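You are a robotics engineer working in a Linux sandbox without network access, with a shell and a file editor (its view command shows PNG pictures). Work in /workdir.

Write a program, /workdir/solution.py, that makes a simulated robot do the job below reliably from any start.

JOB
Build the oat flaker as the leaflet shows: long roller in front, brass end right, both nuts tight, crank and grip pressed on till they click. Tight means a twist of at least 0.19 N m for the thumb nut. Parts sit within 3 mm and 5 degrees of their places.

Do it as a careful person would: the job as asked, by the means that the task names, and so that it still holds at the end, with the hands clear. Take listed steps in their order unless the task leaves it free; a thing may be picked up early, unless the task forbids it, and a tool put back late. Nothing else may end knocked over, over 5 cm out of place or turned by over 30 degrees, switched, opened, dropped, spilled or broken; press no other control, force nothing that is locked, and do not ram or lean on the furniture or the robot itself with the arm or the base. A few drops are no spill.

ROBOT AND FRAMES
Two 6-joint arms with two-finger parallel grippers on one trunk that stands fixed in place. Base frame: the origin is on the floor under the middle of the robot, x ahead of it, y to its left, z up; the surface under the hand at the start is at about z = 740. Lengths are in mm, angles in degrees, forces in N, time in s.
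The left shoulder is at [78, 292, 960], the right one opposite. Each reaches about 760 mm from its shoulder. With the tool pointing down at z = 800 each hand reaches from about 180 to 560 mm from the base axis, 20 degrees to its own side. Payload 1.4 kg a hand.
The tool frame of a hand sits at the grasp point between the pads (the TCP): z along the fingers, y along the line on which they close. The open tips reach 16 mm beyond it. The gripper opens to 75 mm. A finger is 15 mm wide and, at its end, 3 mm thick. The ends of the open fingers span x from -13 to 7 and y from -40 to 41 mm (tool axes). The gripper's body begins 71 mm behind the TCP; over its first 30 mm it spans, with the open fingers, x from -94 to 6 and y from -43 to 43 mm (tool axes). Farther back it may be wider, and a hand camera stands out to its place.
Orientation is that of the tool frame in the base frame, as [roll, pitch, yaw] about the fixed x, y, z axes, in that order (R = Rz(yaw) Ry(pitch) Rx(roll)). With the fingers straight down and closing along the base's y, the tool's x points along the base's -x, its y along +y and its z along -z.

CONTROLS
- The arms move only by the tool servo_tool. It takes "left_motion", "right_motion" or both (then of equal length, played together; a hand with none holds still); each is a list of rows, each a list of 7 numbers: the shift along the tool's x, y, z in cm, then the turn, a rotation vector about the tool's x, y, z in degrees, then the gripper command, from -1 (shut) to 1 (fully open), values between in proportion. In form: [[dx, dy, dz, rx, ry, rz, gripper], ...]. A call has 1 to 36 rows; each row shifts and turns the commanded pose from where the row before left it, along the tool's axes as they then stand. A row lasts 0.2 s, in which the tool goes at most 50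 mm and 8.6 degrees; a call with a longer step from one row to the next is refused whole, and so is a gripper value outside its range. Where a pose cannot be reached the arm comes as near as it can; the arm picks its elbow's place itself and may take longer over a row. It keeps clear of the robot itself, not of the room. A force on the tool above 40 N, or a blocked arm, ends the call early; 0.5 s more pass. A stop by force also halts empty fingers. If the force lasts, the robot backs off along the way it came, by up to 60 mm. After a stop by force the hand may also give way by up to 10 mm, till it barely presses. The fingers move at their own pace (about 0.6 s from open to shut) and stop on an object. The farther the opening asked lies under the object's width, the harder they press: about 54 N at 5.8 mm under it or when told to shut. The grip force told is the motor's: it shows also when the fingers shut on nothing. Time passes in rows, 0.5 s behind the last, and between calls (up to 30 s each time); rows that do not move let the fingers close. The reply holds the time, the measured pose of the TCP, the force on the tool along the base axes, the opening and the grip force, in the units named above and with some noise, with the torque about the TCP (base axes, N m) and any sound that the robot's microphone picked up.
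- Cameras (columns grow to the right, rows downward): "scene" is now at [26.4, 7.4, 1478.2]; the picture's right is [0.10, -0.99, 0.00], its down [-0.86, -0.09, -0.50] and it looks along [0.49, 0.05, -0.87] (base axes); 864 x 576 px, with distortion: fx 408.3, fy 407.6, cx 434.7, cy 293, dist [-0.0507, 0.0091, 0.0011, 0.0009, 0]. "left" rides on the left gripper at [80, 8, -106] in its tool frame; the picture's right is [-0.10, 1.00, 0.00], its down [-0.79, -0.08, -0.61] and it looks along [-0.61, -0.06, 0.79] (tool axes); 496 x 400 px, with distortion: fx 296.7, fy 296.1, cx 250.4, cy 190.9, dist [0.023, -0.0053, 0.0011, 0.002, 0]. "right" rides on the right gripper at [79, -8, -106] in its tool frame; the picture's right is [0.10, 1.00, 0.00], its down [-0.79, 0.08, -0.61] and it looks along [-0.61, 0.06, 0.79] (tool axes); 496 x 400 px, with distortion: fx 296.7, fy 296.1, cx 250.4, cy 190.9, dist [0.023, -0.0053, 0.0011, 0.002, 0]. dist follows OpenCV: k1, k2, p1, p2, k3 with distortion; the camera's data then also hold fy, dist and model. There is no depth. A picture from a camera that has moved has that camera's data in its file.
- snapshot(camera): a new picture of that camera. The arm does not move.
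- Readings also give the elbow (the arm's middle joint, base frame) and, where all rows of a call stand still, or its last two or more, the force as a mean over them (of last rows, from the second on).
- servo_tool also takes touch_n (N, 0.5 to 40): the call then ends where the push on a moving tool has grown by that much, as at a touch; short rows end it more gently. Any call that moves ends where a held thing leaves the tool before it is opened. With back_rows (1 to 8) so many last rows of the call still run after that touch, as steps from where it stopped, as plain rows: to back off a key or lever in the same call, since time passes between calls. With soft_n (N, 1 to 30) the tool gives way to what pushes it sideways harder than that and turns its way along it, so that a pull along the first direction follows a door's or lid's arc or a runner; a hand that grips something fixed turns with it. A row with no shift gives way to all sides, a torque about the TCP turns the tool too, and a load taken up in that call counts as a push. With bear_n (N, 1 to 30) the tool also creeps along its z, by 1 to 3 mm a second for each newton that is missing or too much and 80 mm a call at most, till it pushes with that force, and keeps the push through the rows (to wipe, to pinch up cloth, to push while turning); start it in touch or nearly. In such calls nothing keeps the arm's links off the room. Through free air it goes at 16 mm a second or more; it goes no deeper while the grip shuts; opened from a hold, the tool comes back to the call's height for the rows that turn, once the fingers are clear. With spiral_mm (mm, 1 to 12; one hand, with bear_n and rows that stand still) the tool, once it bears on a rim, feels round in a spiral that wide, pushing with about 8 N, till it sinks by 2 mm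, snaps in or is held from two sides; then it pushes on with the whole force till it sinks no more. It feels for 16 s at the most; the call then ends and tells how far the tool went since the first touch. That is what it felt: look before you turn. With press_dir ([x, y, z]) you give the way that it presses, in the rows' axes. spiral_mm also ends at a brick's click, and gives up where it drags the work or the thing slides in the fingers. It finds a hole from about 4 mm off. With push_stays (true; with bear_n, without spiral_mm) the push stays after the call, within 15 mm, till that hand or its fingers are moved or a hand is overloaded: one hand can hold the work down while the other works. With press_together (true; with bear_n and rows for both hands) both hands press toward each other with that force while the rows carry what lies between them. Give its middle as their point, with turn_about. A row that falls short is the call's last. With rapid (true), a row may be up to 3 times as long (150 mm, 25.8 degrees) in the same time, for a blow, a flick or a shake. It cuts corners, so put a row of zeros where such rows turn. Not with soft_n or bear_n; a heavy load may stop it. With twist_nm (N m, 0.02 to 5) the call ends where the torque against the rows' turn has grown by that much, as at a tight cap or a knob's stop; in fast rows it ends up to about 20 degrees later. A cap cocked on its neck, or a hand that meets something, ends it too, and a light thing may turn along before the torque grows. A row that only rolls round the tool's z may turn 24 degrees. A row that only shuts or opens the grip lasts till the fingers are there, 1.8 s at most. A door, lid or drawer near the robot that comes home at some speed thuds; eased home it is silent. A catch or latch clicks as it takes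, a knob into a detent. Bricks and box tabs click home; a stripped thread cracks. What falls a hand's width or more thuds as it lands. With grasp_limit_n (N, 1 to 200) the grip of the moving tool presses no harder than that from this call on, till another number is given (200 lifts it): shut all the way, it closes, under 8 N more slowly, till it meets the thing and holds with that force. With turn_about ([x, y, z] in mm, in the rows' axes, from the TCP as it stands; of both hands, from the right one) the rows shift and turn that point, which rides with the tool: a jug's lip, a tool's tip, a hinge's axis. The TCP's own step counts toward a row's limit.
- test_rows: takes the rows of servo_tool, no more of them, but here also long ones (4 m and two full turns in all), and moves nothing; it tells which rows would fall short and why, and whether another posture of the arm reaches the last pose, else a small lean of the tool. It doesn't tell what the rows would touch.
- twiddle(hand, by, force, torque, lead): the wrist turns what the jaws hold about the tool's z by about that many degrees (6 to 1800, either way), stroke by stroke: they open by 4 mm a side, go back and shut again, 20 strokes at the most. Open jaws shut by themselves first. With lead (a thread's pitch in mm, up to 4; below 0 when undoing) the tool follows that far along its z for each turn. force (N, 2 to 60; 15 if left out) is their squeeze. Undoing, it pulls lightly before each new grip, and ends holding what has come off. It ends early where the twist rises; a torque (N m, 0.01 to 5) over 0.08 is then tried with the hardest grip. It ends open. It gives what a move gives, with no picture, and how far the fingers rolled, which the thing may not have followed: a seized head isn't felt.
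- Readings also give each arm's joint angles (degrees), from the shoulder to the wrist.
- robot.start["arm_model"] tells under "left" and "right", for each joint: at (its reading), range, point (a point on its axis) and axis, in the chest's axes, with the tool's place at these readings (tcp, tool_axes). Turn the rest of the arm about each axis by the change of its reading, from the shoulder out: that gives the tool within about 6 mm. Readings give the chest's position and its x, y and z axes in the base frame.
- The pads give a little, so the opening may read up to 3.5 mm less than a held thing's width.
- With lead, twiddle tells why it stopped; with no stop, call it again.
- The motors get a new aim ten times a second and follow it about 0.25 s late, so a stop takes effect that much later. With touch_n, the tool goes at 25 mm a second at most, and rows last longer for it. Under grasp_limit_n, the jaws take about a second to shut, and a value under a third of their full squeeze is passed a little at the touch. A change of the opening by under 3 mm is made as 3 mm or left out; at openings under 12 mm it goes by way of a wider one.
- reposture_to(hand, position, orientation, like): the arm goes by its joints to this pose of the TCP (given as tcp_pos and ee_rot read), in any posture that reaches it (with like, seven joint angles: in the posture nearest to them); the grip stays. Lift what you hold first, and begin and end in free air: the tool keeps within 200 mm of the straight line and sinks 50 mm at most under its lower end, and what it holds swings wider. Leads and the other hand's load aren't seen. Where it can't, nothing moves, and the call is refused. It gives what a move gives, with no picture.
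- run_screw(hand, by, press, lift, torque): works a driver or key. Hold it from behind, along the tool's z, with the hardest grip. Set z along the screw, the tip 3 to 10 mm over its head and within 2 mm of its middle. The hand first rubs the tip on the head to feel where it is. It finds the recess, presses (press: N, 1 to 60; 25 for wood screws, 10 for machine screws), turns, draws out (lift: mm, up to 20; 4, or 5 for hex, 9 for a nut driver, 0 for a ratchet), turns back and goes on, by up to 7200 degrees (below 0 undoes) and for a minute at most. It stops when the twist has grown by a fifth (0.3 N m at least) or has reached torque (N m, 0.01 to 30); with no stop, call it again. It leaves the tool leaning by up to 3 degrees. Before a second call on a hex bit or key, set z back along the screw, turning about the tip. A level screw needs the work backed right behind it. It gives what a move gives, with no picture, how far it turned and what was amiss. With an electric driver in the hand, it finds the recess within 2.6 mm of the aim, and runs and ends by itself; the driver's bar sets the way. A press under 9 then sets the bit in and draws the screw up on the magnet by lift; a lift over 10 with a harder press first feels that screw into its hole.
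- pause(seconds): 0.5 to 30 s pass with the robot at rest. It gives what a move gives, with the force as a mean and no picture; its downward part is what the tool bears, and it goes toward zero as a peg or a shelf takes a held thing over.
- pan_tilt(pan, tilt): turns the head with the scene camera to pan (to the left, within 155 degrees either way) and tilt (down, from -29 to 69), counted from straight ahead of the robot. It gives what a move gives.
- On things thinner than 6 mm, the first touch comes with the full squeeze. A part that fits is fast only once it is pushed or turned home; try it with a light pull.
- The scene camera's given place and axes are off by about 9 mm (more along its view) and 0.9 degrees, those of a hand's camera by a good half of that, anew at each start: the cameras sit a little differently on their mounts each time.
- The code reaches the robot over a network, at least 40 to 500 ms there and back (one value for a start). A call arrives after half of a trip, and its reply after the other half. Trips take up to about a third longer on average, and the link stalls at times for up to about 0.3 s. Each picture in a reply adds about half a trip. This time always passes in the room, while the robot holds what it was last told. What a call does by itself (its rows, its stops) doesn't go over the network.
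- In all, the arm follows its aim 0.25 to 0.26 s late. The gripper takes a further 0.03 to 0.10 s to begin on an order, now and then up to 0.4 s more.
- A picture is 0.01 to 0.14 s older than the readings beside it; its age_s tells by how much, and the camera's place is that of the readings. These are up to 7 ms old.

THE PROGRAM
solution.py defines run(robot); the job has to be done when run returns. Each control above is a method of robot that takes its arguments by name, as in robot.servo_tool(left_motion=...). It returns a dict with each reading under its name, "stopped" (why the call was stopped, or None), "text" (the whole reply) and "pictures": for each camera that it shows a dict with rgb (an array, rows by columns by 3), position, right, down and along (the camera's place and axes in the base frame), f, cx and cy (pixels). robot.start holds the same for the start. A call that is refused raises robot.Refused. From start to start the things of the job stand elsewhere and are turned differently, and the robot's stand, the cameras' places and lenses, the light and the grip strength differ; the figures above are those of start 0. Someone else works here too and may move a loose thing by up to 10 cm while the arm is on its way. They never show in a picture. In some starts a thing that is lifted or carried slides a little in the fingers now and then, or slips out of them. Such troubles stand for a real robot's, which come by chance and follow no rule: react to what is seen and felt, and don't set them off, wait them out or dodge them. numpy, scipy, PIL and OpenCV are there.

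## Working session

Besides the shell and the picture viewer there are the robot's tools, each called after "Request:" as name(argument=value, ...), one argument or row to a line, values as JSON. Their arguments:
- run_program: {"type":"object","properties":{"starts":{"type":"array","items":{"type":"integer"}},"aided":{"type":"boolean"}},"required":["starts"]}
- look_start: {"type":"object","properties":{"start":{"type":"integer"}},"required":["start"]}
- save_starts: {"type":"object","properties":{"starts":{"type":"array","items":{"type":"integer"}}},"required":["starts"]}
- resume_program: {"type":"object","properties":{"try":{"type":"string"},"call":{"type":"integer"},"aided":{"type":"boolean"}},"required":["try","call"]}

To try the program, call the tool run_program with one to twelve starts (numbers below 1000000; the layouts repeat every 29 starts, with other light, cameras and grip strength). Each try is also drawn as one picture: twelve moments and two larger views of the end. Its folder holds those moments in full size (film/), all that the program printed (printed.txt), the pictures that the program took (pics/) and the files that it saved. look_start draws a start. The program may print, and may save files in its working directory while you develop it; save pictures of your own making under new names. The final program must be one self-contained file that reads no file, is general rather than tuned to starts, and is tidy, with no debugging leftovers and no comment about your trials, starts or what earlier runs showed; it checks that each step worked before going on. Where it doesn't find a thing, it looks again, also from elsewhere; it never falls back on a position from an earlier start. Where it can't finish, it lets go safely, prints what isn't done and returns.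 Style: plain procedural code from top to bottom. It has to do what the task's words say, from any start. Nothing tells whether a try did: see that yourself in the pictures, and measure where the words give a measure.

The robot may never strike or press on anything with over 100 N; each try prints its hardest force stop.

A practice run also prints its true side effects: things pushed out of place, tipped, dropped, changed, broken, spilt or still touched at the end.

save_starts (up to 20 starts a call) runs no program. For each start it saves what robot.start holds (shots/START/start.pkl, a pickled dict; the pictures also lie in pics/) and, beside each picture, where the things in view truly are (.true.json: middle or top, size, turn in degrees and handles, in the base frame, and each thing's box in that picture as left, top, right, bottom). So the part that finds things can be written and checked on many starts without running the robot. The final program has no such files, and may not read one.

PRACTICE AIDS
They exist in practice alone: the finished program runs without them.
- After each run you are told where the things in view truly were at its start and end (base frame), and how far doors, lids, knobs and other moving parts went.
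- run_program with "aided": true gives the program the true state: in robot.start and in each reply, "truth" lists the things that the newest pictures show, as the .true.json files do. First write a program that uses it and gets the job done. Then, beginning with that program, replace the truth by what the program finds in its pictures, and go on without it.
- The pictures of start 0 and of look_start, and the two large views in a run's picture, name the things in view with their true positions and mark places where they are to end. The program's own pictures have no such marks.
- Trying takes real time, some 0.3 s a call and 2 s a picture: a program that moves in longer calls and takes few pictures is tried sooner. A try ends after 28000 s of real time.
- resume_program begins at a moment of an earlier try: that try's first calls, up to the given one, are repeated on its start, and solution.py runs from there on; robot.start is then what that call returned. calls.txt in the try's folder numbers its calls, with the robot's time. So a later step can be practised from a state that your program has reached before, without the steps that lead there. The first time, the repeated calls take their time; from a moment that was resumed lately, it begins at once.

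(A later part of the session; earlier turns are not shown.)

```bash
cd /workdir && cat src/g_move.py src/h_plan.py
```

```text
# ------------------------------------------------------------------ moving

class Mishap(Exception):
    """A step did not go as meant and has to be tried again."""


PLATFORM = hull_of([box((-100, 160), 420, (700, 862)), *[rod(2, (60, 300 * s), 55, (862, 1010), n=12) for s in BOTH]], 15.0)
PARKED = {hand: shift(220, 520 * SIDE[hand], 1010) @ turn(2, 40 * SIDE[hand]) @ DOWN for hand in HANDS}
OTHER = dict(left="right", right="left")
LOW_POINTS = {hand: np.vstack([PALM["points"][:8] + (0, 0, 4), apply(MOUNT[hand], LENS["points"]) + (5, 0, 0)]) for hand in HANDS}
dice = np.random.default_rng(0)


def reading_in(reply, hand):
    roll, pitch, yaw = reply[hand + "_ee_rot"]
    return shift(*reply[hand + "_tcp_pos"]) @ turn(2, yaw) @ turn(1, pitch) @ turn(0, roll)


def note_sound(reply):
    belief["clicked"] |= any(word in str(reply.get("heard")) for word in ("snap", "click"))


def note_reply(reply):
    for hand, arm in arms.items():
        note_reading(hand, reading_in(reply, hand))
        arm.update(width=reply[hand + "_grip_width"], force=np.array(reply[hand + "_ft_force"]), torque=np.array(reply[hand + "_torque"]))
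    note_sound(reply)


def slack(hand, T):
    """How many degrees the tightest joint has to spare with the tool truly at T; below zero T is out of reach."""
    error, foot = arms[hand]["error"], shoulder(hand)
    q = joints_for(hand, foot @ inv(twist(error[15:21])) @ inv(foot) @ T) - np.degrees(error[:6])
    return np.minimum(q - JOINT_LOW, JOINT_HIGH - q).min(-1)


def bounded(items):
    """Shapes with their poses, berths and bounding boxes."""
    points = [apply(T, shape["points"]) for shape, T, _ in items]
    return dict(items=items, low=np.array([P.min(0) for P in points]), high=np.array([P.max(0) for P in points]))


def load_of(hand, T):
    name = arms[hand]["holds"]
    return [(PARTS[things[name]["kind"]], T @ things[name]["local"], 0.0)] if name else []


def surroundings(hand, skip=(), idle=None, span=0.0):
    """All that a hand must keep clear of. `idle` is where the other hand will be, and `span` the width of what it will hold there."""
    other = OTHER[hand]
    T, span = (where(other), arms[other]["span"]) if idle is None else (idle, span)
    items = [(PARTS[thing["kind"]], where(name), 12.0 if name == "leaflet" or not thing["found"] else 0.0) for name, thing in things.items()
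             if (thing["found"] or thing["lingers"]) and name not in skip and thing["parent"] != hand]
    arm = [(shape, U, 2 + 1.5 * berth if span else 12 + berth) for shape, U, berth in robot_shapes(other, T, span or 75)]
    return bounded(items + [(PLATFORM, EYE, 0.0)] + arm)


def room(shapes, world, most, floor=TABLE):
    """The least distance from the shapes to the world and the table, as far as it is under `most`."""
    for shape, T, berth in shapes:
        P = apply(T, shape["points"])
        low, high = P.min(0), P.max(0)
        most = min(most, low[2] - floor - berth)
        for k in np.flatnonzero(((world["low"] < high + most + berth + 22) & (world["high"] > low - most - berth - 22)).all(1)):
            other, U, more = world["items"][k]
            if (world["low"][k] < high + most + berth + more).all() and (world["high"][k] > low - most - berth - more).all():
                most = min(most, clearance(other, U, shape, T, most + berth + more + 0.01) - berth - more)
        if most < -1:
            break
    return most


def play(robot, paths, **options):
    """Sends each hand through its list of aims, one a row, with the opening that is set for it."""
    count = max(len(path) for path in paths.values())
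    for first in range(0, count, 36):
        rows = {}
        for hand, path in paths.items():
            arm, rows[hand + "_motion"] = arms[hand], []
            for k in range(first, min(first + 36, count)):
                aim = path[min(k, len(path) - 1)]
                step = untwist(inv(arm["aim"]) @ aim)
                rows[hand + "_motion"].append([*map(float, step[:3] / 10), *map(float, np.degrees(step[3:])), float(arm["opening"] / 37.5 - 1)])
                arm["aim"] = arm["aim"] @ twist(step)
        reply = robot.servo_tool(**rows, **options)
        note_reply(reply)
        lost = [hand for hand, arm in arms.items() if arm["holds"] and (
            arm["width"] < 0.3 * arm["span"] - 0.5 or "(%s hand): the held thing left" % hand in (reply["stopped"] or ""))]
        if lost or reply["stopped"] or "out of reach" in reply["text"]:
            for hand in paths:
                arms[hand]["aim"] = arms[hand]["reading"]
            for hand in lost:
                lose(arms[hand]["holds"])
                arms[hand].update(holds=None, span=0.0)
            raise Mishap(reply["stopped"] or ("a part slipped out" if lost else "a pose was out of reach"))
    return reply


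def lose(name):
    """Notes that a part is no longer where it was believed to be, and may lie on any side. Unless it fell, it may linger there."""
    things[name].update(found=False, fell=True, lingers=things[name]["parent"] not in HANDS)
    lay(name, where(name))


def line(A, B, step, degrees=7.0):
    """Poses along the straight way from A to B, with shorter steps toward the end."""
    distance, angle = gap(A, B)
    n = int(max(distance / step, angle / degrees) * 1.3) + 1
    return [blend(A, B, 1 - (1 - (k + 1) / n) ** 1.3) for k in range(n)]


def joint_aim(hand, goal):
    """The joint angles to aim at, so that the tool truly comes to the goal."""
    return joints_for(hand, reading_for(hand, goal)) + arms[hand]["trail"]


def note_trail(hand, share=1.0):
    """Notes by how much the joints of a hand trail their aims: all of it in free air, a share of it where it might touch something."""
    arm = arms[hand]
    arm["trail"] = arm["trail"] + share * (joints_for(hand, arm["aim"]) - joints_for(hand, arm["reading"]) - arm["trail"])
    if share == 1:
        arm["free"] = arm["trail"]


def play_joints(robot, rows, **options):
    """Sends each hand through its rows of joint angles."""
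    paths = {hand: [arms[hand]["aim"]] for hand in rows}
    for row in zip(*rows.values()):
        goals = {hand: chain(hand, q)[-1] for hand, q in zip(rows, row)}
        count = 1 + int(max(max(np.divide(gap(paths[hand][-1], T), (45, 8.3))) for hand, T in goals.items()))
        for hand, T in goals.items():
            paths[hand] += [blend(paths[hand][-1], T, (k + 1) / count) for k in range(count)]
    return play(robot, {hand: path[1:] for hand, path in paths.items()}, **options)


def glide(robot, hand, goal, step=12.0, shake=False):
    """Moves the tool straight to a goal. A fading shake at the end frees the joints of their friction."""
    rows = [joint_aim(hand, T) for T in line(where(hand), goal, step)]
    if shake:
        rows = rows[:-1] + [rows[-1] + size * FRICTION for size in np.repeat([1.6, -1.35, 1.1, -0.8, 0.5], 2)] + rows[-1:]
    play_joints(robot, {hand: rows})


def settle(robot, hand, goal, mm=1.2, degrees=0.8, tries=2):
    """Brings the tool closely to a goal in free air."""
    arm = arms[hand]
    for _ in range(tries):
        glide(robot, hand, goal, 9, True)
        distance, angle = gap(where(hand), goal)
        if gap(chain(hand, joints_for(hand, arm["reading"]) + arm["free"])[-1], arm["aim"])[0] > 15:
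            arm["trail"] = arm["free"]
            relax(robot, hand)
            raise Mishap("the %s hand met something" % hand)
        note_trail(hand, 0.95 if distance > 2 else 0.6)
        if distance < mm and angle < degrees:
            return


def lead_for(hand, T, point, force, torque=0.0):
    """By how much the aims of the soft joints have to lead for the tool at T to bear on a point with a force (N) and torque (N mm)."""
    frames = chain(hand, joints_for(hand, T))
    return np.array([F[:3, axis] @ (np.cross(point - F[:3, 3], force) + torque) for F, axis in zip(frames, JOINT_AXES)]) / STIFFNESS


def bearing_on(hand, T, point, force, torque=0.0):
    """The joint angles to aim at, so that the tool stays at T while it bears on a point."""
    return joint_aim(hand, T) + lead_for(hand, T, point, force, torque)


def relax(robot, *hands):
    """Lets hands stop pushing."""
    play_joints(robot, {hand: np.linspace(joints_for(hand, arms[hand]["aim"]), joint_aim(hand, where(hand)), 4)[1:] for hand in hands})


def set_opening(robot, hand, opening, squeeze=200):
    arms[hand]["opening"] = min(opening, 75.0)
    play(robot, {hand: [arms[hand]["aim"]] * 3}, grasp_limit_n=squeeze)


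def route(hand, goal, width, berth):
    """Joint angles to pass through on a way to the goal that keeps a berth from all things, or None."""
    world, start = surroundings(hand), where(hand)

    def shapes(T):
        return load_of(hand, T) + robot_shapes(hand, T, width)

    ends = [(T, room(shapes(T), world, berth + 2)) for T in (start, goal)]

    def free(a, b):
        n = int(np.abs(b - a) @ (0.4, 0.4, 0.3, 0.2, 0.2, 0.15) / 1.2) + 1
        for k in sorted(range(1, n + 1), key=lambda k: -(k & -k)):
            T = chain(hand, a + (b - a) * k / n)[-1]
            need = min(berth, *[least - 1.5 + berth / 120 * np.dot(gap(T, end), (1, 1.5)) for end, least in ends])
            if room(shapes(T), world, need) < need:
                return False
        return True

    def raised(q, by, nod):
        return np.clip(q + (0, -by, 0, by * nod, 0, 0), JOINT_LOW, JOINT_HIGH)

    a, b = joints_for(hand, start), joints_for(hand, goal)
    if free(a, b):
        return [a, b]
    trees = [[[a]], [[b]]]
    lifts = [(by, nod) for by in (10, 20, 32) for nod in (1, 0)]
    for n in range(300):
        own, far = trees[n % 2], trees[1 - n % 2]
        if n < 2 * len(lifts):
            path = own[0]
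            q = raised(path[-1], *lifts[n // 2])
        else:
            path = own[dice.integers(len(own))]
            q = raised(path[-1] + dice.normal(size=6) * (12, 8, 14, 16, 16, 25) * dice.uniform(0.2, 1.5), dice.uniform(0, 15), dice.uniform())
        if free(path[-1], q):
            own.append(path + [q])
            for other in sorted(far, key=lambda other: np.abs(other[-1] - q).sum() - 30 * (len(other) > 1))[:2]:
                if free(q, other[-1]):
                    whole = own[-1] + other[::-1]
                    return whole[::-1] if n % 2 else whole
    return None


def travel(robot, hand, goal, opening=None):
    """Moves a hand round all that is in its way, and sets its opening meanwhile."""
    arm = arms[hand]
    width = arm["span"] if arm["holds"] else max(arm["width"], opening or 0)
    corners = route(hand, goal, width, 18.0) or route(hand, goal, width, 10.0) or route(hand, goal, width, 5.0)
    if not corners:
        raise Mishap("no free way for the %s hand" % hand)
    if opening is not None:
        arm["opening"] = min(opening, 75.0)
    if gap(arm["aim"], arm["reading"])[0] > 5:
        arm["aim"] = arm["reading"]
    corners = [joints_for(hand, arm["aim"])] + [joints_for(hand, reading_for(hand, chain(hand, q)[-1])) for q in corners[1:]]
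    path, fastest = [arm["aim"]], 30.0 if arm["holds"] else 45.0
    for a, b in zip(corners, corners[1:]):
        poses = [chain(hand, q)[-1] for q in np.linspace(a, b, 2 + int(np.abs(b - a).max() / 0.6))]
        for T, after in zip(poses[1:], poses[2:]):
            distance, angle = gap(path[-1], after)
            if distance > min(fastest, 10 + 0.6 * min(gap(T, end)[0] for end in (poses[0], poses[-1]))) or angle > 8:
                path.append(T)
        path.append(poses[-1])
    arm["exit"] = None
    play(robot, {hand: path[1:] + path[-1:]})
    arm["exit"] = goal
    note_trail(hand)


def park(robot, hand, opening=None):
    if gap(where(hand), PARKED[hand])[0] > 30:
        travel(robot, hand, PARKED[hand], opening)


# ------------------------------------------------------------------ choosing how to hold a part

PAD_POINTS = (((-5, 0), 0.0), ((-1.5, 7), 0.2), ((0.5, 13), 0.7), ((4.3, 13.4), 1.1), ((-3.3, 13.4), 1.1))
STANDOFF = 45.0


def grasps_of(shape):
    """All ways to pinch a part: the tool's pose in the part's frame, the width, and how poor a hold it is."""
    if "grasps" not in shape:
        rows = []
        for centre, axis, width, fault in shape["pinches"]:
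            across = np.cross(axis, X if abs(axis[0]) < 0.7 else Y)
            across = -Z if abs(axis[2]) < 0.01 else across
            lever = shape["centre"] - centre
            poor = fault + 0.008 * np.linalg.norm(lever) + 0.012 * abs(np.cross(lever, Z) @ axis)
            for side in BOTH:
                for angle in range(0, 360, 15):
                    for (x, z), shallow in PAD_POINTS:
                        rows.append((frame(centre, side * axis, across) @ turn(1, angle) @ shift(-x, 0, -z), width, poor + shallow, fault))
        shape["grasps"] = dict(zip(("pose", "width", "cost", "fault"), map(np.array, zip(*rows))), fits={})
    return shape["grasps"]


def openings_for(width):
    return [min(75.0, max(width + more, 13.0)) for more in (16, 10, 6)]


def self_fit(shape, g):
    """The openings with which the hand is clear of the part itself in this grasp."""
    grasps = grasps_of(shape)
    if g not in grasps["fits"]:
        world, T = bounded([(shape, EYE, 0.0)]), grasps["pose"][g]
        body = [(PALM, T, 3.0), (LENS, T @ MOUNT["left"], 12.0)]
        good = room(body, world, 1.0, -1e6) >= 1 and all(
            room(finger_shapes(T, grasps["width"][g] + more), world, need, -1e6) >= need for more, need in ((3, 0.5), (6, 2.0)))
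        grasps["fits"][g] = [width for width in openings_for(grasps["width"][g])
                             if good and room(finger_shapes(T, width), world, 1.2, -1e6) >= 1.2]
    return grasps["fits"][g]


def pose_cost(hand, T, width, ways=()):
    """How awkward tool poses are for a hand, with these shifts of them; infinite if out of reach or in the table."""
    spare = slack(hand, T)
    for way in ways:
        spare = np.minimum(spare, slack(hand, shift(*way) @ T) + 1)
    tips = T[..., 2, 3] + 16 * T[..., 2, 2] + np.minimum(-5 * T[..., 2, 0], 6.3 * T[..., 2, 0]) - np.abs(T[..., 2, 1]) * (width / 2 + 6)
    body = T[..., 2, 3] + (T[..., 2, :3] @ LOW_POINTS[hand].T).min(-1)
    gaze = T[..., 2, :3] @ MOUNT[hand][:3, 2]
    cost = 3.0 / (1 + np.maximum(spare, 0) / 4) + 0.5 * (1 + T[..., 2, 2]) + 0.05 * np.maximum(TABLE + 25 - body, 0) + 2 * np.maximum(gaze + 0.3, 0)
    return np.where((spare > 0.5) & (tips > TABLE + 0.8) & (body > TABLE + 3) & (T[..., 2, 2] < 0.1), cost, np.inf)


def access(hand, T, openings, world):
    """An opening and a straight way out from the tool pose T, past all things, or None."""
    up = Z - T[2, 1] * T[:3, 1]
    for opening in openings:
        if room(robot_shapes(hand, T, opening), world, 0.7) < 0.7:
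            continue
        for way in (-T[:3, 2], up - T[:3, 2], up):
            way = way * STANDOFF / (np.linalg.norm(way) + 1e-9)
            if slack(hand, shift(*way) @ T) > 0 and all(
                    room(robot_shapes(hand, shift(*way * share) @ T, opening), world, need) >= need
                    for share, need in ((1.0, 5.0), (0.2, 0.7), (0.45, 0.7), (0.7, 1.5))):
                return opening, way
    return None


def stance(name, pose, out=25 * Z, fine=False, sighted=False, likes=None):
    """The costs of all grasps on a part at a pose that it leaves or reaches along `out`, by hand, like pose and grasp.
    They may be limited to fine ones, and to those in which the hand's camera looks down."""
    shape = PARTS[things[name]["kind"]]
    grasps, likes = grasps_of(shape), shape["alike"] if likes is None else likes
    T = (pose @ likes)[:, None] @ grasps["pose"]
    cost = np.array([pose_cost(hand, T, grasps["width"], (out,)) for hand in HANDS])
    if fine:
        cost[:, :, grasps["fault"] >= ROUGH] = np.inf
    if sighted:
        cost[:, T[..., 2, :3] @ MOUNT["left"][:3, 2] > 0] = np.inf
    worlds = [surroundings(hand, (name,), PARKED[OTHER[hand]]) for hand in HANDS]
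    return dict(shape=shape, pose=pose, likes=likes, out=out, tools=T, cost=cost, worlds=worlds, known={})


def checked_hold(at, h, g):
    """The cheapest way for a hand to take a grasp without touching anything else, or None."""
    if (h, g) not in at["known"]:
        at["known"][h, g] = None
        shape, hand, openings = at["shape"], HANDS[h], self_fit(at["shape"], g)
        for v in np.argsort(at["cost"][h, :, g])[:8] if openings else ():
            if not np.isfinite(at["cost"][h, v, g]):
                break
            T, width, pose = at["tools"][v, g], grasps_of(shape)["width"][g], at["pose"] @ at["likes"][v]
            cramped = 4 - room(finger_shapes(T, width - 1), at["worlds"][h], 4.0, TABLE - 2)
            found = cramped < 2.5 and access(hand, T, openings, bounded(at["worlds"][h]["items"] + [(shape, pose, 0.0)]))
            shares = np.linspace(0, 1, 2 + int(np.linalg.norm(at["out"]) / 25))[1:]
            if found and all(room(robot_shapes(hand, shift(*at["out"] * share) @ T, width), at["worlds"][h], 0.7) >= 0.7 for share in shares):
                cost = at["cost"][h, v, g] + 0.06 * (width + 16 - found[0]) + 0.5 * cramped
                at["known"][h, g] = dict(hand=hand, g=g, like=at["likes"][v], opening=found[0], way=found[1], cost=cost, pose=pose)
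                break
    return at["known"][h, g]


def ranked(cost, most):
    order = np.argsort(cost, axis=None)[:most]
    return [np.unravel_index(k, cost.shape) for k in order[np.isfinite(cost.ravel()[order])]]


def common_grasp(start, end):
    """The best grasp that is good both where a part is and where it goes."""
    own = grasps_of(start["shape"])["cost"]
    cost = start["cost"].min(1) + end["cost"].min(1) + own
    best, least = None, np.inf
    for h, g in ranked(cost, 900):
        if cost[h, g] >= least - 0.1:
            break
        holds = checked_hold(end, h, g) and (checked_hold(start, h, g), checked_hold(end, h, g))
        if holds and holds[0] and holds[0]["cost"] + holds[1]["cost"] + own[g] < least:
            best, least = holds, holds[0]["cost"] + holds[1]["cost"] + own[g]
    return best


def varied_holds(at, most=60):
    """Good holds on a part, for each direction from which a hand can come a deep one and a shallow one."""
    grasps, found = grasps_of(at["shape"]), {}
    for h, g in ranked(at["cost"].min(1) + grasps["cost"], 1200):
        key = (h, g % len(PAD_POINTS) < 2, *np.round(grasps["pose"][g, :3, 1:3].ravel(), 2))
        if key not in found and len(found) < most and checked_hold(at, h, g):
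            found[key] = checked_hold(at, h, g)
    return list(found.values())


def hold_costs(shape, poses, holds):
    """For each pose of a part, the cost of the best of these holds there."""
    grasps, best = grasps_of(shape), np.full(len(poses), np.inf)
    for hold in holds:
        T = poses[:, None] @ (shape["alike"] @ grasps["pose"][hold["g"]])
        cost = pose_cost(hold["hand"], T, grasps["width"][hold["g"]], (25 * Z,)).min(1)
        best = np.minimum(best, cost + hold["cost"] + grasps["cost"][hold["g"]])
    return best


def only(at, holds):
    """A stance limited to the grasps of these holds."""
    cost = np.full_like(at["cost"], np.inf)
    for hold in holds:
        h = HANDS.index(hold["hand"])
        cost[h, :, hold["g"]] = at["cost"][h, :, hold["g"]] + hold["cost"]
    return cost


def spare_poses(name):
    """Poses in which a part could be put down, clear of all else and of the room that is kept for the work, and how crowded each is."""
    shape = PARTS[things[name]["kind"]]
    spots = np.array([(x, y, TABLE) for x in range(260, 640, 12) for y in range(-560, 620, 12)], float)
    apart = 25 - (spots[:, :2] @ belief["bench"][:, :2].T + belief["bench"][:, 2]).max(1) * 2
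    for other, T in known_shapes(name) + belief["reserved"]:
        P = apply(inv(T), spots + (0, 0, 10))
        apart = np.minimum(apart, np.linalg.norm(P - np.clip(P, other["low"], other["high"]), axis=1) - 0.12 * other["high"][2])
    apart -= min(shape["radius"], np.linalg.norm(shape["points"] - shape["centre"], axis=1).max())
    far = np.hypot(spots[:, 0] - 60, np.abs(spots[:, 1]) - 300)
    crowding, kept = 0.03 * np.maximum(40 - apart, 0) + 0.004 * np.maximum(far - 400, 0) + 0.02 * np.maximum(290 - far, 0), []
    for k in np.argsort(crowding):
        if len(kept) < 70 and apart[k] > -0.25 * shape["radius"] and all(np.linalg.norm(spots[k] - spots[j]) > 28 + apart[k] / 2 for j in kept):
            kept.append(k)
    rests = shape["rests"][1:] if things[name]["kind"] in ("long", "short") else shape["rests"]
    rows = [(shift(*spots[k]) @ turn(2, yaw) @ rest, crowding[k] + 0.7 * max(r + 1 - shape["usual"], 0))
            for r, rest in enumerate(rests) for k in kept for yaw in range(0, 360 // len(shape["twins"]), 30)]
    return np.reshape([row[0] for row in rows], (-1, 4, 4)), np.array([row[1] for row in rows])


def is_free(name, pose):
    return all(clearance(PARTS[things[name]["kind"]], pose, other, T, 14.0) >= 14 for other, T in known_shapes(name) + belief["reserved"])


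def leaning(shape, poses, axis, angle):
    """Poses of a part that is tipped about one of its own axes, so little that it falls back when let go. Others lie in the table."""
    tipped = [poses @ shift(*shape["centre"]) @ turn(axis, share * angle) @ shift(*-shape["centre"]) for share in (1, 1.3)]
    low, lower = ((T[:, 2, :3] @ shape["points"].T).min(1) + T[:, 2, 3] for T in tipped)
    tipped[0][:, 2, 3] += np.where(lower < low - 0.05, TABLE + 1 - low, -500)
    return tipped[0]


def stopover(name, start, finals, turn_over):
    """A grasp and a spare pose for a part: one from which it can be taken into a final hold, or one on another side.

    Where the hand cannot tilt far enough to set it down flat, it is let go leaning."""
    shape, firsts = start["shape"], varied_holds(start, 90)
    poses, cost = spare_poses(name)
    cost += 0.002 * np.linalg.norm(poses[:, :3, 3] - start["pose"][:3, 3], axis=1)
    if finals:
        cost += hold_costs(shape, poses, finals)
    if turn_over:
        cost[((shape["alike"][:, :3, :3] @ start["pose"][2, :3]) @ poses[:, 2, :3].T).max(0) > 0.9] = np.inf
    poses, cost = poses[np.isfinite(cost)], cost[np.isfinite(cost)]
    for puts in [poses] + [leaning(shape, poses, axis, 20 * side) for axis in range(3) for side in BOTH if finals or turn_over]:
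        for k, in ranked(hold_costs(shape, puts, firsts) + cost, 40):
            there = is_free(name, poses[k]) and stance(name, puts[k])
            holds = there and common_grasp(start, dict(there, cost=only(there, firsts)))
            there = holds and stance(name, poses[k])
            if holds and (not finals or varied_holds(dict(there, cost=only(there, finals)), 1)):
                return holds[0], dict(holds[1], lands=poses[k] @ holds[1]["like"])
    return None


def meeting(name, start, finals):
    """A way to pass a part from hand to hand into one of the final holds.

    Returns the giver's holds where the part lies and in the air, and the taker's holds in the air and at the end."""
    shape = start["shape"]
    grasps, world = grasps_of(shape), surroundings("left", (name,), PARKED["right"])
    spots = dice.uniform((290, -220, 830), (460, 260, 1080), (12000, 3))
    apart = np.linalg.norm(spots[:, None] - np.clip(spots[:, None], world["low"], world["high"]), axis=2).min(1)
    poses = np.array([frame(spot, np.cross(way, other), way) @ shift(*-shape["centre"])
                      for spot, (way, other) in zip(spots, dice.normal(size=(len(spots), 2, 3)))])[apart > 45 + shape["radius"]]
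    costs, pairs = {}, []
    for first, final in itertools.product(varied_holds(start), finals):
        if first["hand"] != final["hand"] and grasps["fault"][first["g"]] < LOOSE:
            A = grasps["pose"][first["g"]]
            pairs += [(sum(hold["cost"] + grasps["cost"][hold["g"]] for hold in (first, final)) + facing, first, final, v)
                      for v, facing in enumerate((shape["alike"] @ grasps["pose"][final["g"]])[:, :3, 2] @ A[:3, 2]) if facing < 0.3]
    for _, first, final, v in sorted(pairs, key=lambda pair: pair[0])[:1500]:
        holds, likes = (first, final), (EYE, shape["alike"][v])
        tools = [like @ grasps["pose"][hold["g"]] for hold, like in zip(holds, likes)]
        widths = [grasps["width"][hold["g"]] for hold in holds]
        if room(finger_shapes(tools[0], widths[0]), bounded(finger_shapes(tools[1], widths[1])), 5, -1e6) < 5:
            continue
        keys = [(hold["hand"], hold["g"], k * v) for k, hold in enumerate(holds)]
        for key, T, width in zip(keys, tools, widths):
            if key not in costs:
                costs[key] = pose_cost(key[0], poses @ T, width)
        for k, in ranked(costs[keys[0]] + costs[keys[1]] + 0.004 * poses[:, 2, 3], 3):
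            aloft = []
            for hold, like, T, other, width in zip(holds, likes, tools, tools[::-1], widths[::-1]):
                there = bounded(surroundings(hold["hand"], (name,), poses[k] @ other, width)["items"] + [(shape, poses[k], 0.0)])
                found = access(hold["hand"], poses[k] @ T, self_fit(shape, hold["g"])[:2], there)
                if not found:
                    break
                aloft.append(dict(hold, opening=found[0], way=found[1], pose=poses[k] @ like))
            if len(aloft) == 2:
                return first, *aloft, final
    return None
```

```bash
cd /workdir && cat src/f_find.py
```

```text
# ------------------------------------------------------------------ finding things

def colour_table():
    """How well each quantised colour suits each material."""
    grid = np.stack(np.meshgrid(*[np.arange(64)] * 3, indexing="ij"), -1).reshape(-1, 3) * TONE_STEP + TONE_LOW
    grid, table = (grid * (1, 1, 0.25)).astype(np.float32), []
    for tolerance, *line in PALETTE.values():
        line, away = np.array(line, np.float32) * (1, 1, 0.25), np.inf
        for a, b in zip(line, line[1:]):
            share = np.clip((grid - a) @ (b - a) / ((b - a) @ (b - a)), 0, 1)
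            away = np.minimum(away, np.linalg.norm(grid - a - share[:, None] * (b - a), axis=1))
        table.append(1 / (1 + (away / tolerance / 1.3) ** 6))
    return np.array(table, np.float32).reshape(-1, 64, 64, 64)


TONE_LOW, TONE_STEP = np.array([-0.6, -1.3, -3.0]), np.array([0.028, 0.027, 0.056])
SUITS = colour_table()
ON_TABLE = spread((0.5, 0.5, 0.05), (0.03, 0.03, 0.3))
TABLE_CELLS = np.array([(x, y, TABLE) for x in range(270, 680, 12) for y in range(-480, 600, 12)], float)


def camera_of(view):
    return where(view["rides"]) @ view["mount"]


def known_shapes(skip):
    return [(PARTS[thing["kind"]], where(name)) for name, thing in things.items() if name != skip and thing["found"]]


def covers_for(view, skip=None):
    """All that may hide a thing in a picture, in the camera's frame."""
    back = inv(camera_of(view))
    known = [(shape, back @ T) for shape, T in known_shapes(skip)]
    return [(shape, T) for shape, T in view["shades"] + known if apply(T, shape["mid"])[2] > -shape["radius"]]


def covered(view, covers):
    """The mask of the pixels that show one of the covers, with the picture's border."""
    mask = np.ones(view["rgb"].shape[:2], np.uint8)
    mask[1:-1, 1:-1] = 0
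    for shape, T in covers:
        for s in shape["solids"]:
            Q = apply(T, s["points"])
            if Q[:, 2].min() > 5:
                cv2.fillConvexPoly(mask, cv2.convexHull(np.round(pixels(view, Q)).astype(np.int32)), 1)
    return mask[None] > 0


def colour_maps(view):
    """How well each pixel suits each material, judged against the bare table."""
    if "colours" not in view:
        tone = np.log(cv2.GaussianBlur(view["rgb"].astype(np.float32), (0, 0), 0.6) + 10)
        Q = apply(inv(camera_of(view)), TABLE_CELLS)
        uv = in_sight(view, Q, True, [])[1]
        uv = np.round(uv[~look_up(covered(view, covers_for(view)), 0, uv)]).astype(int)
        if len(uv) > 25 or view["rides"] not in belief["white"]:
            bare = tone[uv[:, 1], uv[:, 0]] if len(uv) else tone.reshape(-1, 3)
            belief["white"][view["rides"]] = np.median(bare[bare[:, 2] >= np.percentile(bare[:, 2], 30)], axis=0)
        tone -= belief["white"][view["rides"]]
        tone = np.stack([tone[..., 0] - tone[..., 1], tone[..., 2] - tone[..., 1], tone[..., 1]], -1)
        a, b, c = np.moveaxis(np.clip((tone - TONE_LOW) / TONE_STEP + 0.5, 0, 63).astype(int), -1, 0)
        view["colours"] = SUITS[:, a, b, c]
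        ink = cv2.morphologyEx(view["tone"][..., 1], cv2.MORPH_BLACKHAT, np.ones((15, 15))) > 0.15
        view["colours"][list(PALETTE).index("paper")] *= np.minimum(8 * cv2.blur(ink * 1.0, (21, 21)), 1)
    return view["colours"]


def sight(shape, eye):
    """A few edge and face points of a shape that show from about this place."""
    eye = eye - shape["mid"]
    far = np.linalg.norm(eye)
    key = (*np.round(eye / far * 5), np.round(np.log2(far)))
    if key not in shape["sights"]:
        T, edge = shift(*-eye - shape["mid"]), shape["edge"]
        Q = apply(T, edge[:, :3])
        shows = ((edge[:, 6:9] * Q).sum(1) * (edge[:, 9:12] * Q).sum(1) < 0) | (edge[:, 12] == 0)
        shows[shows] = ~hidden(shape, T, Q[shows])
        edges = thinned(shows * edge[:, 13] * np.linalg.norm(np.cross(edge[:, 3:6], Q), axis=1), 60)
        Q = apply(T, shape["skin"][::3])
        faces = 3 * thinned(np.maximum(-(shape["normals"][::3] * Q).sum(1), 0) * ~hidden(shape, T, Q), 24)
        shape["sights"][key] = edge[edges, :3], edge[edges, 3:6], shape["skin"][faces], shape["paint"][faces]
    return shape["sights"][key]


def sweep(view, shape, rest, middle, reach, mask):
    """Scores a shape lying in this way all over a part of the table. Returns the best poses with their scores."""
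    back, eye = inv(camera_of(view)), camera_of(view)[:3, 3]
    far = max(np.linalg.norm(eye - middle), 150)
    pitch = max(min(shape["radius"] / 14, 9.0), 1.5 * far / view["f"])
    edges, colours = edge_map(view, int(np.clip(round(pitch * view["f"] / far / 2.2), 1, 5))), colour_maps(view)
    steps = np.arange(-reach, reach, pitch)
    cells = np.stack(np.meshgrid(steps + middle[0], steps + middle[1], [middle[2]]), -1).reshape(-1, 3)
    cells = cells[(cells[:, 0] > 200) & (cells[:, 0] < 860) & (np.linalg.norm(cells - middle, axis=1) < reach)]
    Q = apply(back, cells + apply(rest, shape["centre"]))
    index, uv = in_sight(view, Q, True, [])
    size = int(0.7 * shape["radius"] * view["f"] / far) + 1
    paints, counts = np.unique(shape["paint"], return_counts=True)
    likely = cv2.blur(np.tensordot(counts / counts.sum(), colours[paints], 1) * ~mask[0], (size, size))
    busy = cv2.blur((edge_map(view, 1).max(0) > 0.4) * ~mask[0] * 1.0, (2 * size, 2 * size))
    cells = cells[index[(look_up(likely[None], 0, uv) > 0.12) & (look_up(busy[None], 0, uv) > min(0.12, 2.0 / size))]]
    upright_axis = [k for k in range(3) if abs(rest[2, k]) > 0.99]
    full = 1 if shape["spin"] in upright_axis else 180 if len(shape["twins"]) > 1 and 2 in upright_axis else 360
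    yaws = np.arange(*shape.get("yaws", (0, full)), np.clip(np.degrees(1.3 * pitch / shape["radius"]), 3, 15))
    tiles, member = np.unique(np.round(cells / (far / 4)), axis=0, return_inverse=True)
    rows = []
    for tile in range(len(tiles)):
        spots = cells[member.ravel() == tile]
        centre, Q = spots.mean(0), apply(back, spots).astype(np.float32)[:, None]
        for yaw in yaws:
            T = turn(2, yaw) @ rest
            P, along, skin, paint = sight(shape, apply(inv(T), eye - centre))
            uv = pixels(view, Q + (apply(T, skin) @ back[:3, :3].T).astype(np.float32))
            blind = look_up(mask, 0, uv)
            colour = np.where(blind, 0.4, look_up(colours, paint, uv)).mean(1)
            good = np.flatnonzero((colour > 0.45) & (blind.mean(1) < 0.75))
            if len(good):
                ends = pixels(view, apply(back @ shift(*centre) @ T, np.stack([P, P + along])))
                uv = pixels(view, Q[good] + (apply(T, P) @ back[:3, :3].T).astype(np.float32))
                edge = look_up(edges, direction((ends[1] - ends[0])[:, ::-1] * (-1, 1)), uv)
                score = np.where(look_up(mask, 0, uv), 0.15, edge).mean(1) * colour[good]
                rows += [(score[k], *spots[good[k]], yaw) for k in np.argsort(-score)[:6]]
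    rows, best = np.array(rows).reshape(-1, 5), []
    while len(rows) and len(best) < 6:
        top = rows[rows[:, 0].argmax()]
        best.append((top[0], shift(*top[1:4]) @ turn(2, top[4]) @ rest))
        rows = rows[(np.linalg.norm(rows[:, 1:4] - top[1:4], axis=1) > 2.5 * pitch) | (np.abs(wrap(rows[:, 4] - top[4])) > 25)]
    return best


def is_gripped(hand, shape, T):
    return all(clearance(finger, U, shape, T, 3) < 2.5 for finger, U, _ in finger_shapes(where(hand), arms[hand]["span"]))


def judged(view, name, covers, start=None):
    """Fits a thing near where it is believed to be, and rates the fit by edges and colours."""
    shape, parent = PARTS[things[name]["kind"]], things[name]["parent"]
    T, slope = relative(name, view["rides"])
    T, doubt = inv(view["mount"]) @ T, slope @ belief["cov"] @ slope.T
    if start is None:
        fit = match_shape(view, shape, T, doubt, covers)
    else:
        fit = fit_edges(view, shape, inv(camera_of(view)) @ start, T, doubt, covers, (4, 2.5, 1.5, 1))
    fit.update(slope=slope, merit=0.0, trust=0.0)
    if fit["quality"] > 0 and (parent not in HANDS or is_gripped(parent, shape, camera_of(view) @ fit["pose"])):
        fit["quality"] += shape["faint"] + things[name]["lenience"]
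        index, uv, area = seen_skin(view, shape, fit["pose"], covers)
        suits = look_up(colour_maps(view), shape["paint"][index], uv)
        fit["colour"] = (suits @ area + 8) / (area.sum() + 10)
        fit["merit"] = fit["quality"] * min(1.0, 0.15 + fit["colour"] / 0.8) - 0.003 * fit["strain"]
        fit["trust"] = fit["quality"] * min(1.0, 0.6 + 0.6 * fit["colour"]) - 0.003 * fit["strain"]
    return fit


def nearest_alike(shape, T, to):
    """Of the poses in which a shape looks as at T, the nearest to another."""
    poses = T @ shape["alike"]
    T = poses[np.einsum("nij,ij->n", poses[:, :3, :3], to[:3, :3]).argmax()]
    if shape["spin"] is None:
        return T
    return T @ turn(shape["spin"], np.degrees(untwist(inv(T) @ to)[3 + shape["spin"]]))


def lay(name, T, mm=4.0, degrees=6.0):
    """Believes a thing to lie on the table at about this pose."""
    put(name, None, T, spread((mm, mm, 0.3), (0.4, 0.4, degrees)), upright(T, PARTS[things[name]["kind"]]["centre"]))


def whole_length(view, shape, T):
    """How many pixels of edge a shape would show in a picture without bounds or covers."""
    boundless = dict(view, rgb=np.empty((3000, 3000, 0)), cx=1500, cy=1500)
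    return seen_edges(boundless, shape, T, [])[3].sum() + 1e-9


def turn_about(view, name, margin):
    """Turns the belief about a loose part round if its mark shows better, by a margin, at the other end. Returns whether it did."""
    shape, scores = PARTS[things[name]["kind"]], []
    if not shape["mark"] or things[name]["parent"] or things[name]["placed"]:
        return False
    for T in inv(camera_of(view)) @ where(name) @ np.array([EYE, turn(2, 180)]):
        index, uv, normal, length = seen_edges(view, shape["mark"], T, covers_for(view, name) + [(shape, T)])
        place, strength = edge_peaks(view, uv, normal, 3) if len(index) else np.zeros((2, 0, 1))
        scores.append(((strength * np.exp(-0.5 * (place / 1.2) ** 2)).max(1) @ length + 2) / (length.sum() + 5))
    log("MARK", name, "%.2f %.2f" % tuple(scores))
    if scores[1] > scores[0] + margin:
        regauge(name, where(name) @ turn(2, 180))
    return scores[1] > scores[0] + margin


def search(view, name, middle=(450, 50), reach=620, least=0.47, level=0.0):
    """Looks for a thing round a place, on the table or on a level of the work. Where it is not seen, the belief stays as it was."""
    thing, shape = things[name], PARTS[things[name]["kind"]]
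    before, cov = dict(thing), belief["cov"].copy()
    covers = covers_for(view, name)
    mask = covered(view, view["shades"] if level else covers)
    rests = shape["rests"][:None if thing["fell"] else shape["usual"]]
    poses = [found for rest in rests for found in sweep(view, shape, rest, np.array([*middle[:2], TABLE + level]), reach, mask)]
    fits = []
    for _, T in sorted(poses, key=lambda found: -found[0])[:1 if name == "leaflet" else 10]:
        lay(name, T)
        fit = judged(view, name, covers, T)
        if fit["merit"] > 0:
            pose = camera_of(view) @ fit["pose"]
            clash = (any(clearance(shape, pose, other, U, 0) < -5 for other, U in known_shapes(name))
                     or any(gap(pose, U)[0] < 12 for kind, U in belief["phantoms"] if kind == thing["kind"]))
            fit["rank"] = -1 if clash else fit["merit"] - 0.25 * max(0.9 - fit["length"] / whole_length(view, shape, fit["pose"]), 0)
            fits.append((fit, T))
    fit, T = max(fits, key=lambda pair: pair[0]["rank"], default=(dict(rank=-1), None))
    thing.update(before)
    belief["cov"] = cov
    if fit["rank"] < least:
        return None
    if thing["found"] and thing["parent"] is None:
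        same = judged(view, name, covers, nearest_alike(shape, camera_of(view) @ fit["pose"], where(name)))
        if same["quality"] > fit["quality"] - 0.04 and same["strain"] < 22:
            take_fit(same, same["slope"])
            return fit
    lay(name, T)
    take_fit(fit, fit["slope"])
    thing.update(found=True, examined=False)
    turn_about(view, name, 0.0)
    return fit


def shown(view, name):
    """How many pixels of a thing's edges ought to show in a picture."""
    return seen_edges(view, PARTS[things[name]["kind"]], inv(camera_of(view)) @ where(name), covers_for(view, name))[3].sum()


def track(view, name, mover, sd, axes, *others):
    """Fits a thing after `mover`, which it is or rides on, may have shifted by about `sd` or, rarely, by much more.
    `others` are further poses that the mover may have come to, each with its doubt."""
    cov, local, covers, fit, best = belief["cov"], things[mover]["local"], covers_for(view, name), None, 0.0
    for start, doubt in ((local, sd), (local, 6 * sd), *others):
        things[mover]["local"], belief["cov"] = start, cov.copy()
        loosen(mover, doubt, axes)
        other = dict(judged(view, name, covers), start=start, cov=belief["cov"])
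        if not fit or other["trust"] > max(best + 0.04 + 20 / (other["length"] + 1), 0.47):
            fit = other
        best = max(best, other["trust"])
    things[mover]["local"], belief["cov"] = fit["start"], fit["cov"]
    if fit["trust"] > 0.42:
        take_fit(fit, fit["slope"])
    return fit["trust"] > 0.42


def members_of(root):
    return [name for name, thing in things.items() if thing["found"] and root_of(name) == root]


def track_loose(view, root, scale=1, but=None):
    """Fits a thing that stands on the table and may have been nudged, with all that is built on it."""
    members = [name for name in members_of(root) if name != but]
    plainest = max((name for name in members if name == root or things[name]["placed"]), key=lambda name: shown(view, name))
    seen = track(view, plainest, root, scale * ON_TABLE, upright(where(root), PARTS[things[root]["kind"]]["centre"]))
    merits = confirm(view, set(members) - {plainest})
    return seen or max(merits.values(), default=0) > 0.5


def confirm(view, names, least=0.45):
    """Fits the named things that show well enough, the plainest first. Returns the merit of each."""
    sizes = {name: shown(view, name) for name in names if things[name]["found"]}
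    merits = {}
    for name in sorted(sizes, key=sizes.get, reverse=True):
        if sizes[name] > 70:
            fit = judged(view, name, covers_for(view, name))
            merits[name] = fit["merit"]
            if fit["merit"] > least:
                take_fit(fit, fit["slope"])
    return merits


def tie_in(view):
    """Finds a camera's pose from all things in its picture at once, while that pose is still in much doubt."""
    back = inv(camera_of(view))
    sizes = {name: shown(view, name) for name, thing in things.items() if thing["found"] and name != "leaflet"}
    plainest = max(sizes, key=sizes.get)
    shape, rows = PARTS[things[plainest]["kind"]], []
    for name in sizes:
        own, T = PARTS[things[name]["kind"]], inv(where(plainest)) @ where(name)
        edge = own["edge"][seen_edges(view, own, back @ where(name), covers_for(view, name))[0]]
        rows.append(np.c_[apply(T, edge[:, :3]), edge[:, 3:6] @ T[:3, :3].T, np.zeros((len(edge), 7)), edge[:, 13]])
    whole, T = dict(edge=np.vstack(rows), mid=np.zeros(3), radius=0), back @ where(plainest)
    slope = relative(plainest, view["rides"])[1]
    doubt = slope @ belief["cov"] @ slope.T
    starts = [T] + guesses(view, whole, T, doubt, view["shades"], 8) + guesses(view, shape, T, doubt, view["shades"], 8)
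    fits = [fit_edges(view, whole, start, T, doubt, view["shades"], (8, 5, 3, 2)) for start in starts]
    best = max(fits, key=lambda fit: fit["quality"] - 0.002 * fit.get("strain", 0))
    if best["quality"] > 0.6:
        learn(slope, untwist(inv(T) @ best["pose"]), np.diag(spread(1.5, 0.5) ** 2))
        confirm(view, sizes, 0.52)
    return best["quality"] > 0.6
```

```bash
cd /workdir && export OMP_NUM_THREADS=1 OPENBLAS_NUM_THREADS=1 && cat dev/blind.py | head -40; python3 dev/blind.py "02[45]" | tail -40; cat dev/build.py; cat dev/wrap.py
```

```text
# which cameras saw part / work in each inspect
import glob,re,sys,collections
st=collections.defaultdict(lambda: collections.Counter())
for f in sorted(glob.glob('runs/%s_*/log.txt'%sys.argv[1])):
    L=open(f).read().split('\n'); seq=collections.defaultdict(str)
    for i,l in enumerate(L):
        m=re.search(r' inspect <([a-z]+)( \d)?>',l)
        if not m: continue
        j=i-1; tr=[]
        while ' track ' in L[j] or ' confirm ' in L[j]: tr.append(L[j]); j-=1
        tr=tr[::-1]; calls=sorted({int(t.split()[0]) for t in tr}); name=m.group(1)+(m.group(2) or '')
        code=''
        for c in calls:
            T=[t for t in tr if int(t.split()[0])==c]
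            h=any('track %s True'%name in t for t in T); w=any(' True ' in t and 'track %s '%name not in t for t in T)
            code+='B' if h and w else 'h' if h else 'w' if w else '-'
        seq[name]+=code+' '; st[m.group(1)][code]+=1
    print(f[5:17],{k:v for k,v in seq.items() if set(v.split())!={'B'}})
for k,v in st.items(): print(k,dict(v))
024_start107 {}
024_start108 {}
024_start109 {'short': 'B B B B wB ', 'hopper': 'hB B B B B B B '}
024_start110 {'hopper': 'hw B B hw B '}
024_start112 {}
024_start113 {}
024_start87/ {}
024_start88/ {'long': 'B h B B B '}
024_start93/ {'short': 'B B B B wB ', 'long': 'h B B B ', 'hopper': 'hw B '}
024_start96/ {}
024_start98/ {'lid': 'B h B B '}
024_start99/ {'long': 'B h B B B ', 'hopper': 'hB B B hB B '}
025_start118 {}
025_start121 {}
025_start123 {}
025_start128 {}
025_start129 {}
025_start131 {}
025_start133 {}
025_start134 {}
025_start138 {}
025_start139 {'hopper': 'hw hw '}
025_start143 {'long': 'B h h '}
025_start144 {}
cheek {'B': 164}
bearing {'B': 318}
short {'B': 84, 'wB': 2}
long {'B': 81, 'h': 5}
keeper {'B': 146}
deck {'B': 95}
nut {'B': 142}
crank {'B': 85}
grip {'B': 172}
hopper {'B': 61, 'hB': 3, 'hw': 5}
lid {'B': 70, 'h': 1}
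box {'B': 133}
# build.py final | build.py dev [last] | build.py resume RUN FIRST [last] ; env AFTER=file defines AFTER(robot)
import sys,glob,os,pickle,zlib,base64
code=''.join(open(f).read() for f in sorted(glob.glob('/workdir/src/[a-y]_*.py')))
if sys.argv[1]!='final':
    state,first,last=None,0,99
    if sys.argv[1]=='resume':
        tag=sys.argv[3]; raw=open('/workdir/runs/%s/state_%s.pkl'%(sys.argv[2],tag if not tag.isdigit() else '%02d'%int(tag)),'rb').read(); state=base64.b85encode(zlib.compress(raw)); first=int(tag) if tag.isdigit() else 0
        print('resume at call',pickle.loads(raw)['calls']); last=int(sys.argv[4]) if len(sys.argv)>4 else 99
    elif len(sys.argv)>2: last=int(sys.argv[2])
    code+=('\nSTATE=%r\nFIRST,LAST=%d,%d\nAFTER=None\nMOST='+os.environ.get('MOST','6')+'\nEXTRA_TRACE=%r\nEXTRA_LEAF=%r\n')%(state,first,last,open('/workdir/dev/trace.txt').readline().split(),open('/workdir/dev/trace.txt').readlines()[1].split())+open('/workdir/dev/wrap.py').read()
    if os.environ.get('AFTER'): code+=open(os.environ['AFTER']).read()
compile(code,'solution.py','exec'); open('/workdir/solution.py','w').write(code)


# ================= dev wrapper (not part of the final program)
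import pickle, time, traceback, base64, zlib, os
np.set_printoptions(precision=1, suppress=True, linewidth=250)
DEV = dict(depth=0, calls=0, view=None, t=0.0, f=None, truth=None)
def log(*a):
    if DEV["f"] is None: DEV["f"] = open("log.txt", "w")
    print("%4d %5.0f %s%s" % (DEV["calls"], DEV["t"], " " * DEV["depth"], " ".join(map(str, a))), file=DEV["f"], flush=True)
def tw(T):
    d = untwist(T); return np.r_[d[:3], np.degrees(d[3:])]
def flush_view():
    v = DEV["view"]
    if v is None: return
    DEV["view"] = None
    try:
        back = inv(camera_of(v))
        rec = dict(call=v["call"], snap=DEV["snaps"], rides=v["rides"], mount=v["mount"], cam=camera_of(v), truth=v["truth"], lens={k: v[k] for k in ("f", "fy", "cx", "cy", "dist")},
                   things={n: (t["kind"], back @ where(n), t["parent"]) for n, t in things.items() if t["found"]},
                   width={h: arms[h]["width"] for h in HANDS}, tool={h: where(h) for h in HANDS}, reading={h: arms[h]["reading"] for h in HANDS})
        with open("looks.pkl", "ab") as f: pickle.dump(rec, f)
    except Exception: traceback.print_exc()
class Spy:
    def __init__(s, r): s.r = r; s.start = r.start; s.Refused = r.Refused
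    def __getattr__(s, k):
        f = getattr(s.r, k)
        def g(**kw):
            flush_view()
            out = f(**kw); DEV["calls"] += 1; DEV["snaps"] = DEV.get("snaps", 0) + (k == "snapshot"); DEV["t"] = out.get("time_s", DEV["t"]); DEV["truth"] = out.get("truth")
            if k not in ("snapshot", "servo_tool") or out.get("stopped") or "out of reach" in out["text"] or out.get("heard"):
                log("CALL", k, {a: b for a, b in kw.items() if "motion" not in a}, "|", " ".join(l for l in out["text"].split("\n") if not l.startswith(("left_", "right_", "chest", "head", "time_s")))[:700])
            if k != "snapshot":
                with open("calls.pkl", "ab") as f2: pickle.dump((DEV["calls"], k, kw, {a: b for a, b in out.items() if a not in ("pictures", "truth")}, {h: arms[h]["aim"] for h in arms}), f2)
            return out
        return g
def short(a):
    if isinstance(a, Spy): return ""
    if isinstance(a, dict) and "rgb" in a: return ""
    if isinstance(a, dict) and "side" in a: return "[%s side%d h%d]" % (a["hand"], a["side"], a["height"])
    if isinstance(a, dict) and "opening" in a: return "[%s g%d open%.0f cost%.1f way%s]" % (a["hand"], a.get("g", -1), a["opening"], a.get("cost", 0), np.round(a["way"]))
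    if isinstance(a, dict) and "host" in a: return "<%s>" % a["name"]
    if isinstance(a, dict) and "merit" in a: return "q%.2f c%.2f m%.2f" % (a["quality"], a.get("colour", 0), a["merit"])
    if isinstance(a, dict): return str({k: round(float(v), 2) for k, v in a.items()}) if all(np.isscalar(v) and not isinstance(v, str) for v in a.values()) else "{..}"
    if isinstance(a, np.ndarray) and a.ndim == 1 and a.size > 3: return "%.0f..%.0f" % (a[0], a[-1])
    if isinstance(a, list) and len(a) > 6 and np.isscalar(a[0]): return "%.0f*%d" % (a[0], len(a))
    if isinstance(a, np.ndarray): return str(np.round(a[:3, 3])) if a.shape == (4, 4) else str(np.round(a)) if a.size < 4 else ""
    if isinstance(a, (list, tuple, set)): return "(" + ",".join(short(x) for x in list(a)[:4]) + ")"
    return "%.1f" % a if isinstance(a, float) else str(a)
def fit_state(fit):
    T = inv(where(fit["host"]) @ fit["local"]) @ where(fit["name"]); R = fit["local"][:3, :3]; d = tw(T); a = arms[fit["hand"]]
    return "off %s rot %s F %s" % (R @ d[:3], R @ d[3:], np.round(a["force"]))
def trace(name, enter=True):
    f = globals().get(name)
    if f is None: return
    def g(*a, **kw):
        t0 = time.process_time(); args = " ".join(filter(None, map(short, a)))
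        if enter: log(name, args); DEV["depth"] += 1
        try: out = f(*a, **kw)
        finally: DEV["depth"] -= enter
        dt = time.process_time() - t0
        fit = [x for x in a if isinstance(x, dict) and "host" in x and things[x["name"]]["parent"] in HANDS]
        if not enter or out is not None or fit: log(name, args if not enter else "", "->", short(out) if out is not None else "", fit_state(fit[0]) if fit else "", "(%.0fs)" % dt if dt > 2 else "")
        return out
    globals()[name] = g
for _n in "survey refresh hunt take set_down move_aside fetch insert let_go check_seated".split() + EXTRA_TRACE: trace(_n)
for _n in "search travel push inspect common_grasp stopover set_opening".split() + EXTRA_LEAF: trace(_n, False)
_look, _track, _confirm = look, track, confirm
def look(robot, camera):
    v = _look(robot, camera); v["call"] = DEV["calls"]; v["truth"] = DEV["truth"]; DEV["view"] = v; return v
def track(view, name, mover, *a, **kw):
    b = inv(camera_of(view)) @ where(name); out = _track(view, name, mover, *a, **kw)
    log("track", name, out, " ".join(DEV.get("j", [])[-2:]), "moved", tw(inv(b) @ inv(camera_of(view)) @ where(name))); return out
_judged = judged
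def judged(*a, **kw):
    f = _judged(*a, **kw); DEV["j"] = DEV.get("j", [])[-1:] + ["m%.2f/q%.2f/L%d/s%.0f" % (f["merit"], f["quality"], f["length"], f.get("strain", 0))]; return f
def confirm(view, names, *a, **kw):
    out = _confirm(view, names, *a, **kw)
    if out: log("confirm", " ".join("%s:%.2f" % (n.replace(" ", ""), m) for n, m in out.items()))
    return out
def after_tight(robot, hand): pass
def save_state(tag):
    pickle.dump(dict(arms=arms, things=things, belief=belief, calls=DEV["calls"]), open("state_%s.pkl" % tag, "wb"))
def load_state(robot):
    s = pickle.loads(zlib.decompress(base64.b85decode(STATE)))
    arms.update(s["arms"]); things.update(s["things"]); belief.update(s["belief"]); DEV["calls"] = s["calls"]; belief.setdefault("clicked", False)
    for a in arms.values(): a.setdefault("exit", None); a.setdefault("trail", np.zeros(6))
    for t in things.values(): t.setdefault("vouched", False)
_run, _begin, _survey = run, begin, survey
def _marked(k, step):
    def g(robot, *a):
        if not FIRST <= k <= LAST: return
        log("==== STEP", k, STEPS[k][0]); t0 = time.time()
        try: step(robot, *a)
        except Exception as e:
            if not isinstance(e, (Mishap, robot.Refused)): log(traceback.format_exc()); print(traceback.format_exc()[-300:])
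            log("MISHAP", e); DEV["mis", k] = DEV.get(("mis", k), 0) + 1
            if DEV["mis", k] > (int(MOST) if "did not click" not in str(e) else 0):
                raise RuntimeError("too many mishaps: %s" % e)
            raise Mishap(str(e))
        log("==== DONE", k, "%.0fs" % (time.time() - t0)); save_state("%02d" % (k + 1)); DEV["done"] = k
    return g
def run(robot):
    global begin, survey, STEPS
    robot = Spy(robot); t0 = time.time()
    if STATE: begin, survey = load_state, lambda robot: None
    else:
        def survey(robot): _survey(robot); save_state("00")
    ALL = [(s[0], _marked(k, s[1]), *s[2:]) for k, s in enumerate(STEPS)]
    names = STEPS
    class Part(list):
        def __iter__(s): return iter(ALL[FIRST:LAST + 1])
    STEPS = Part(names)
    try: (AFTER or _run)(robot)
    except Exception:
        log(traceback.format_exc()); print(traceback.format_exc()[-500:])
    flush_view(); save_state("end")
    print("last step done", DEV.get("done"), "calls", DEV["calls"], "real %.0f cpu %.0f sim %.0f" % (time.time() - t0, time.process_time(), DEV["t"]))
```

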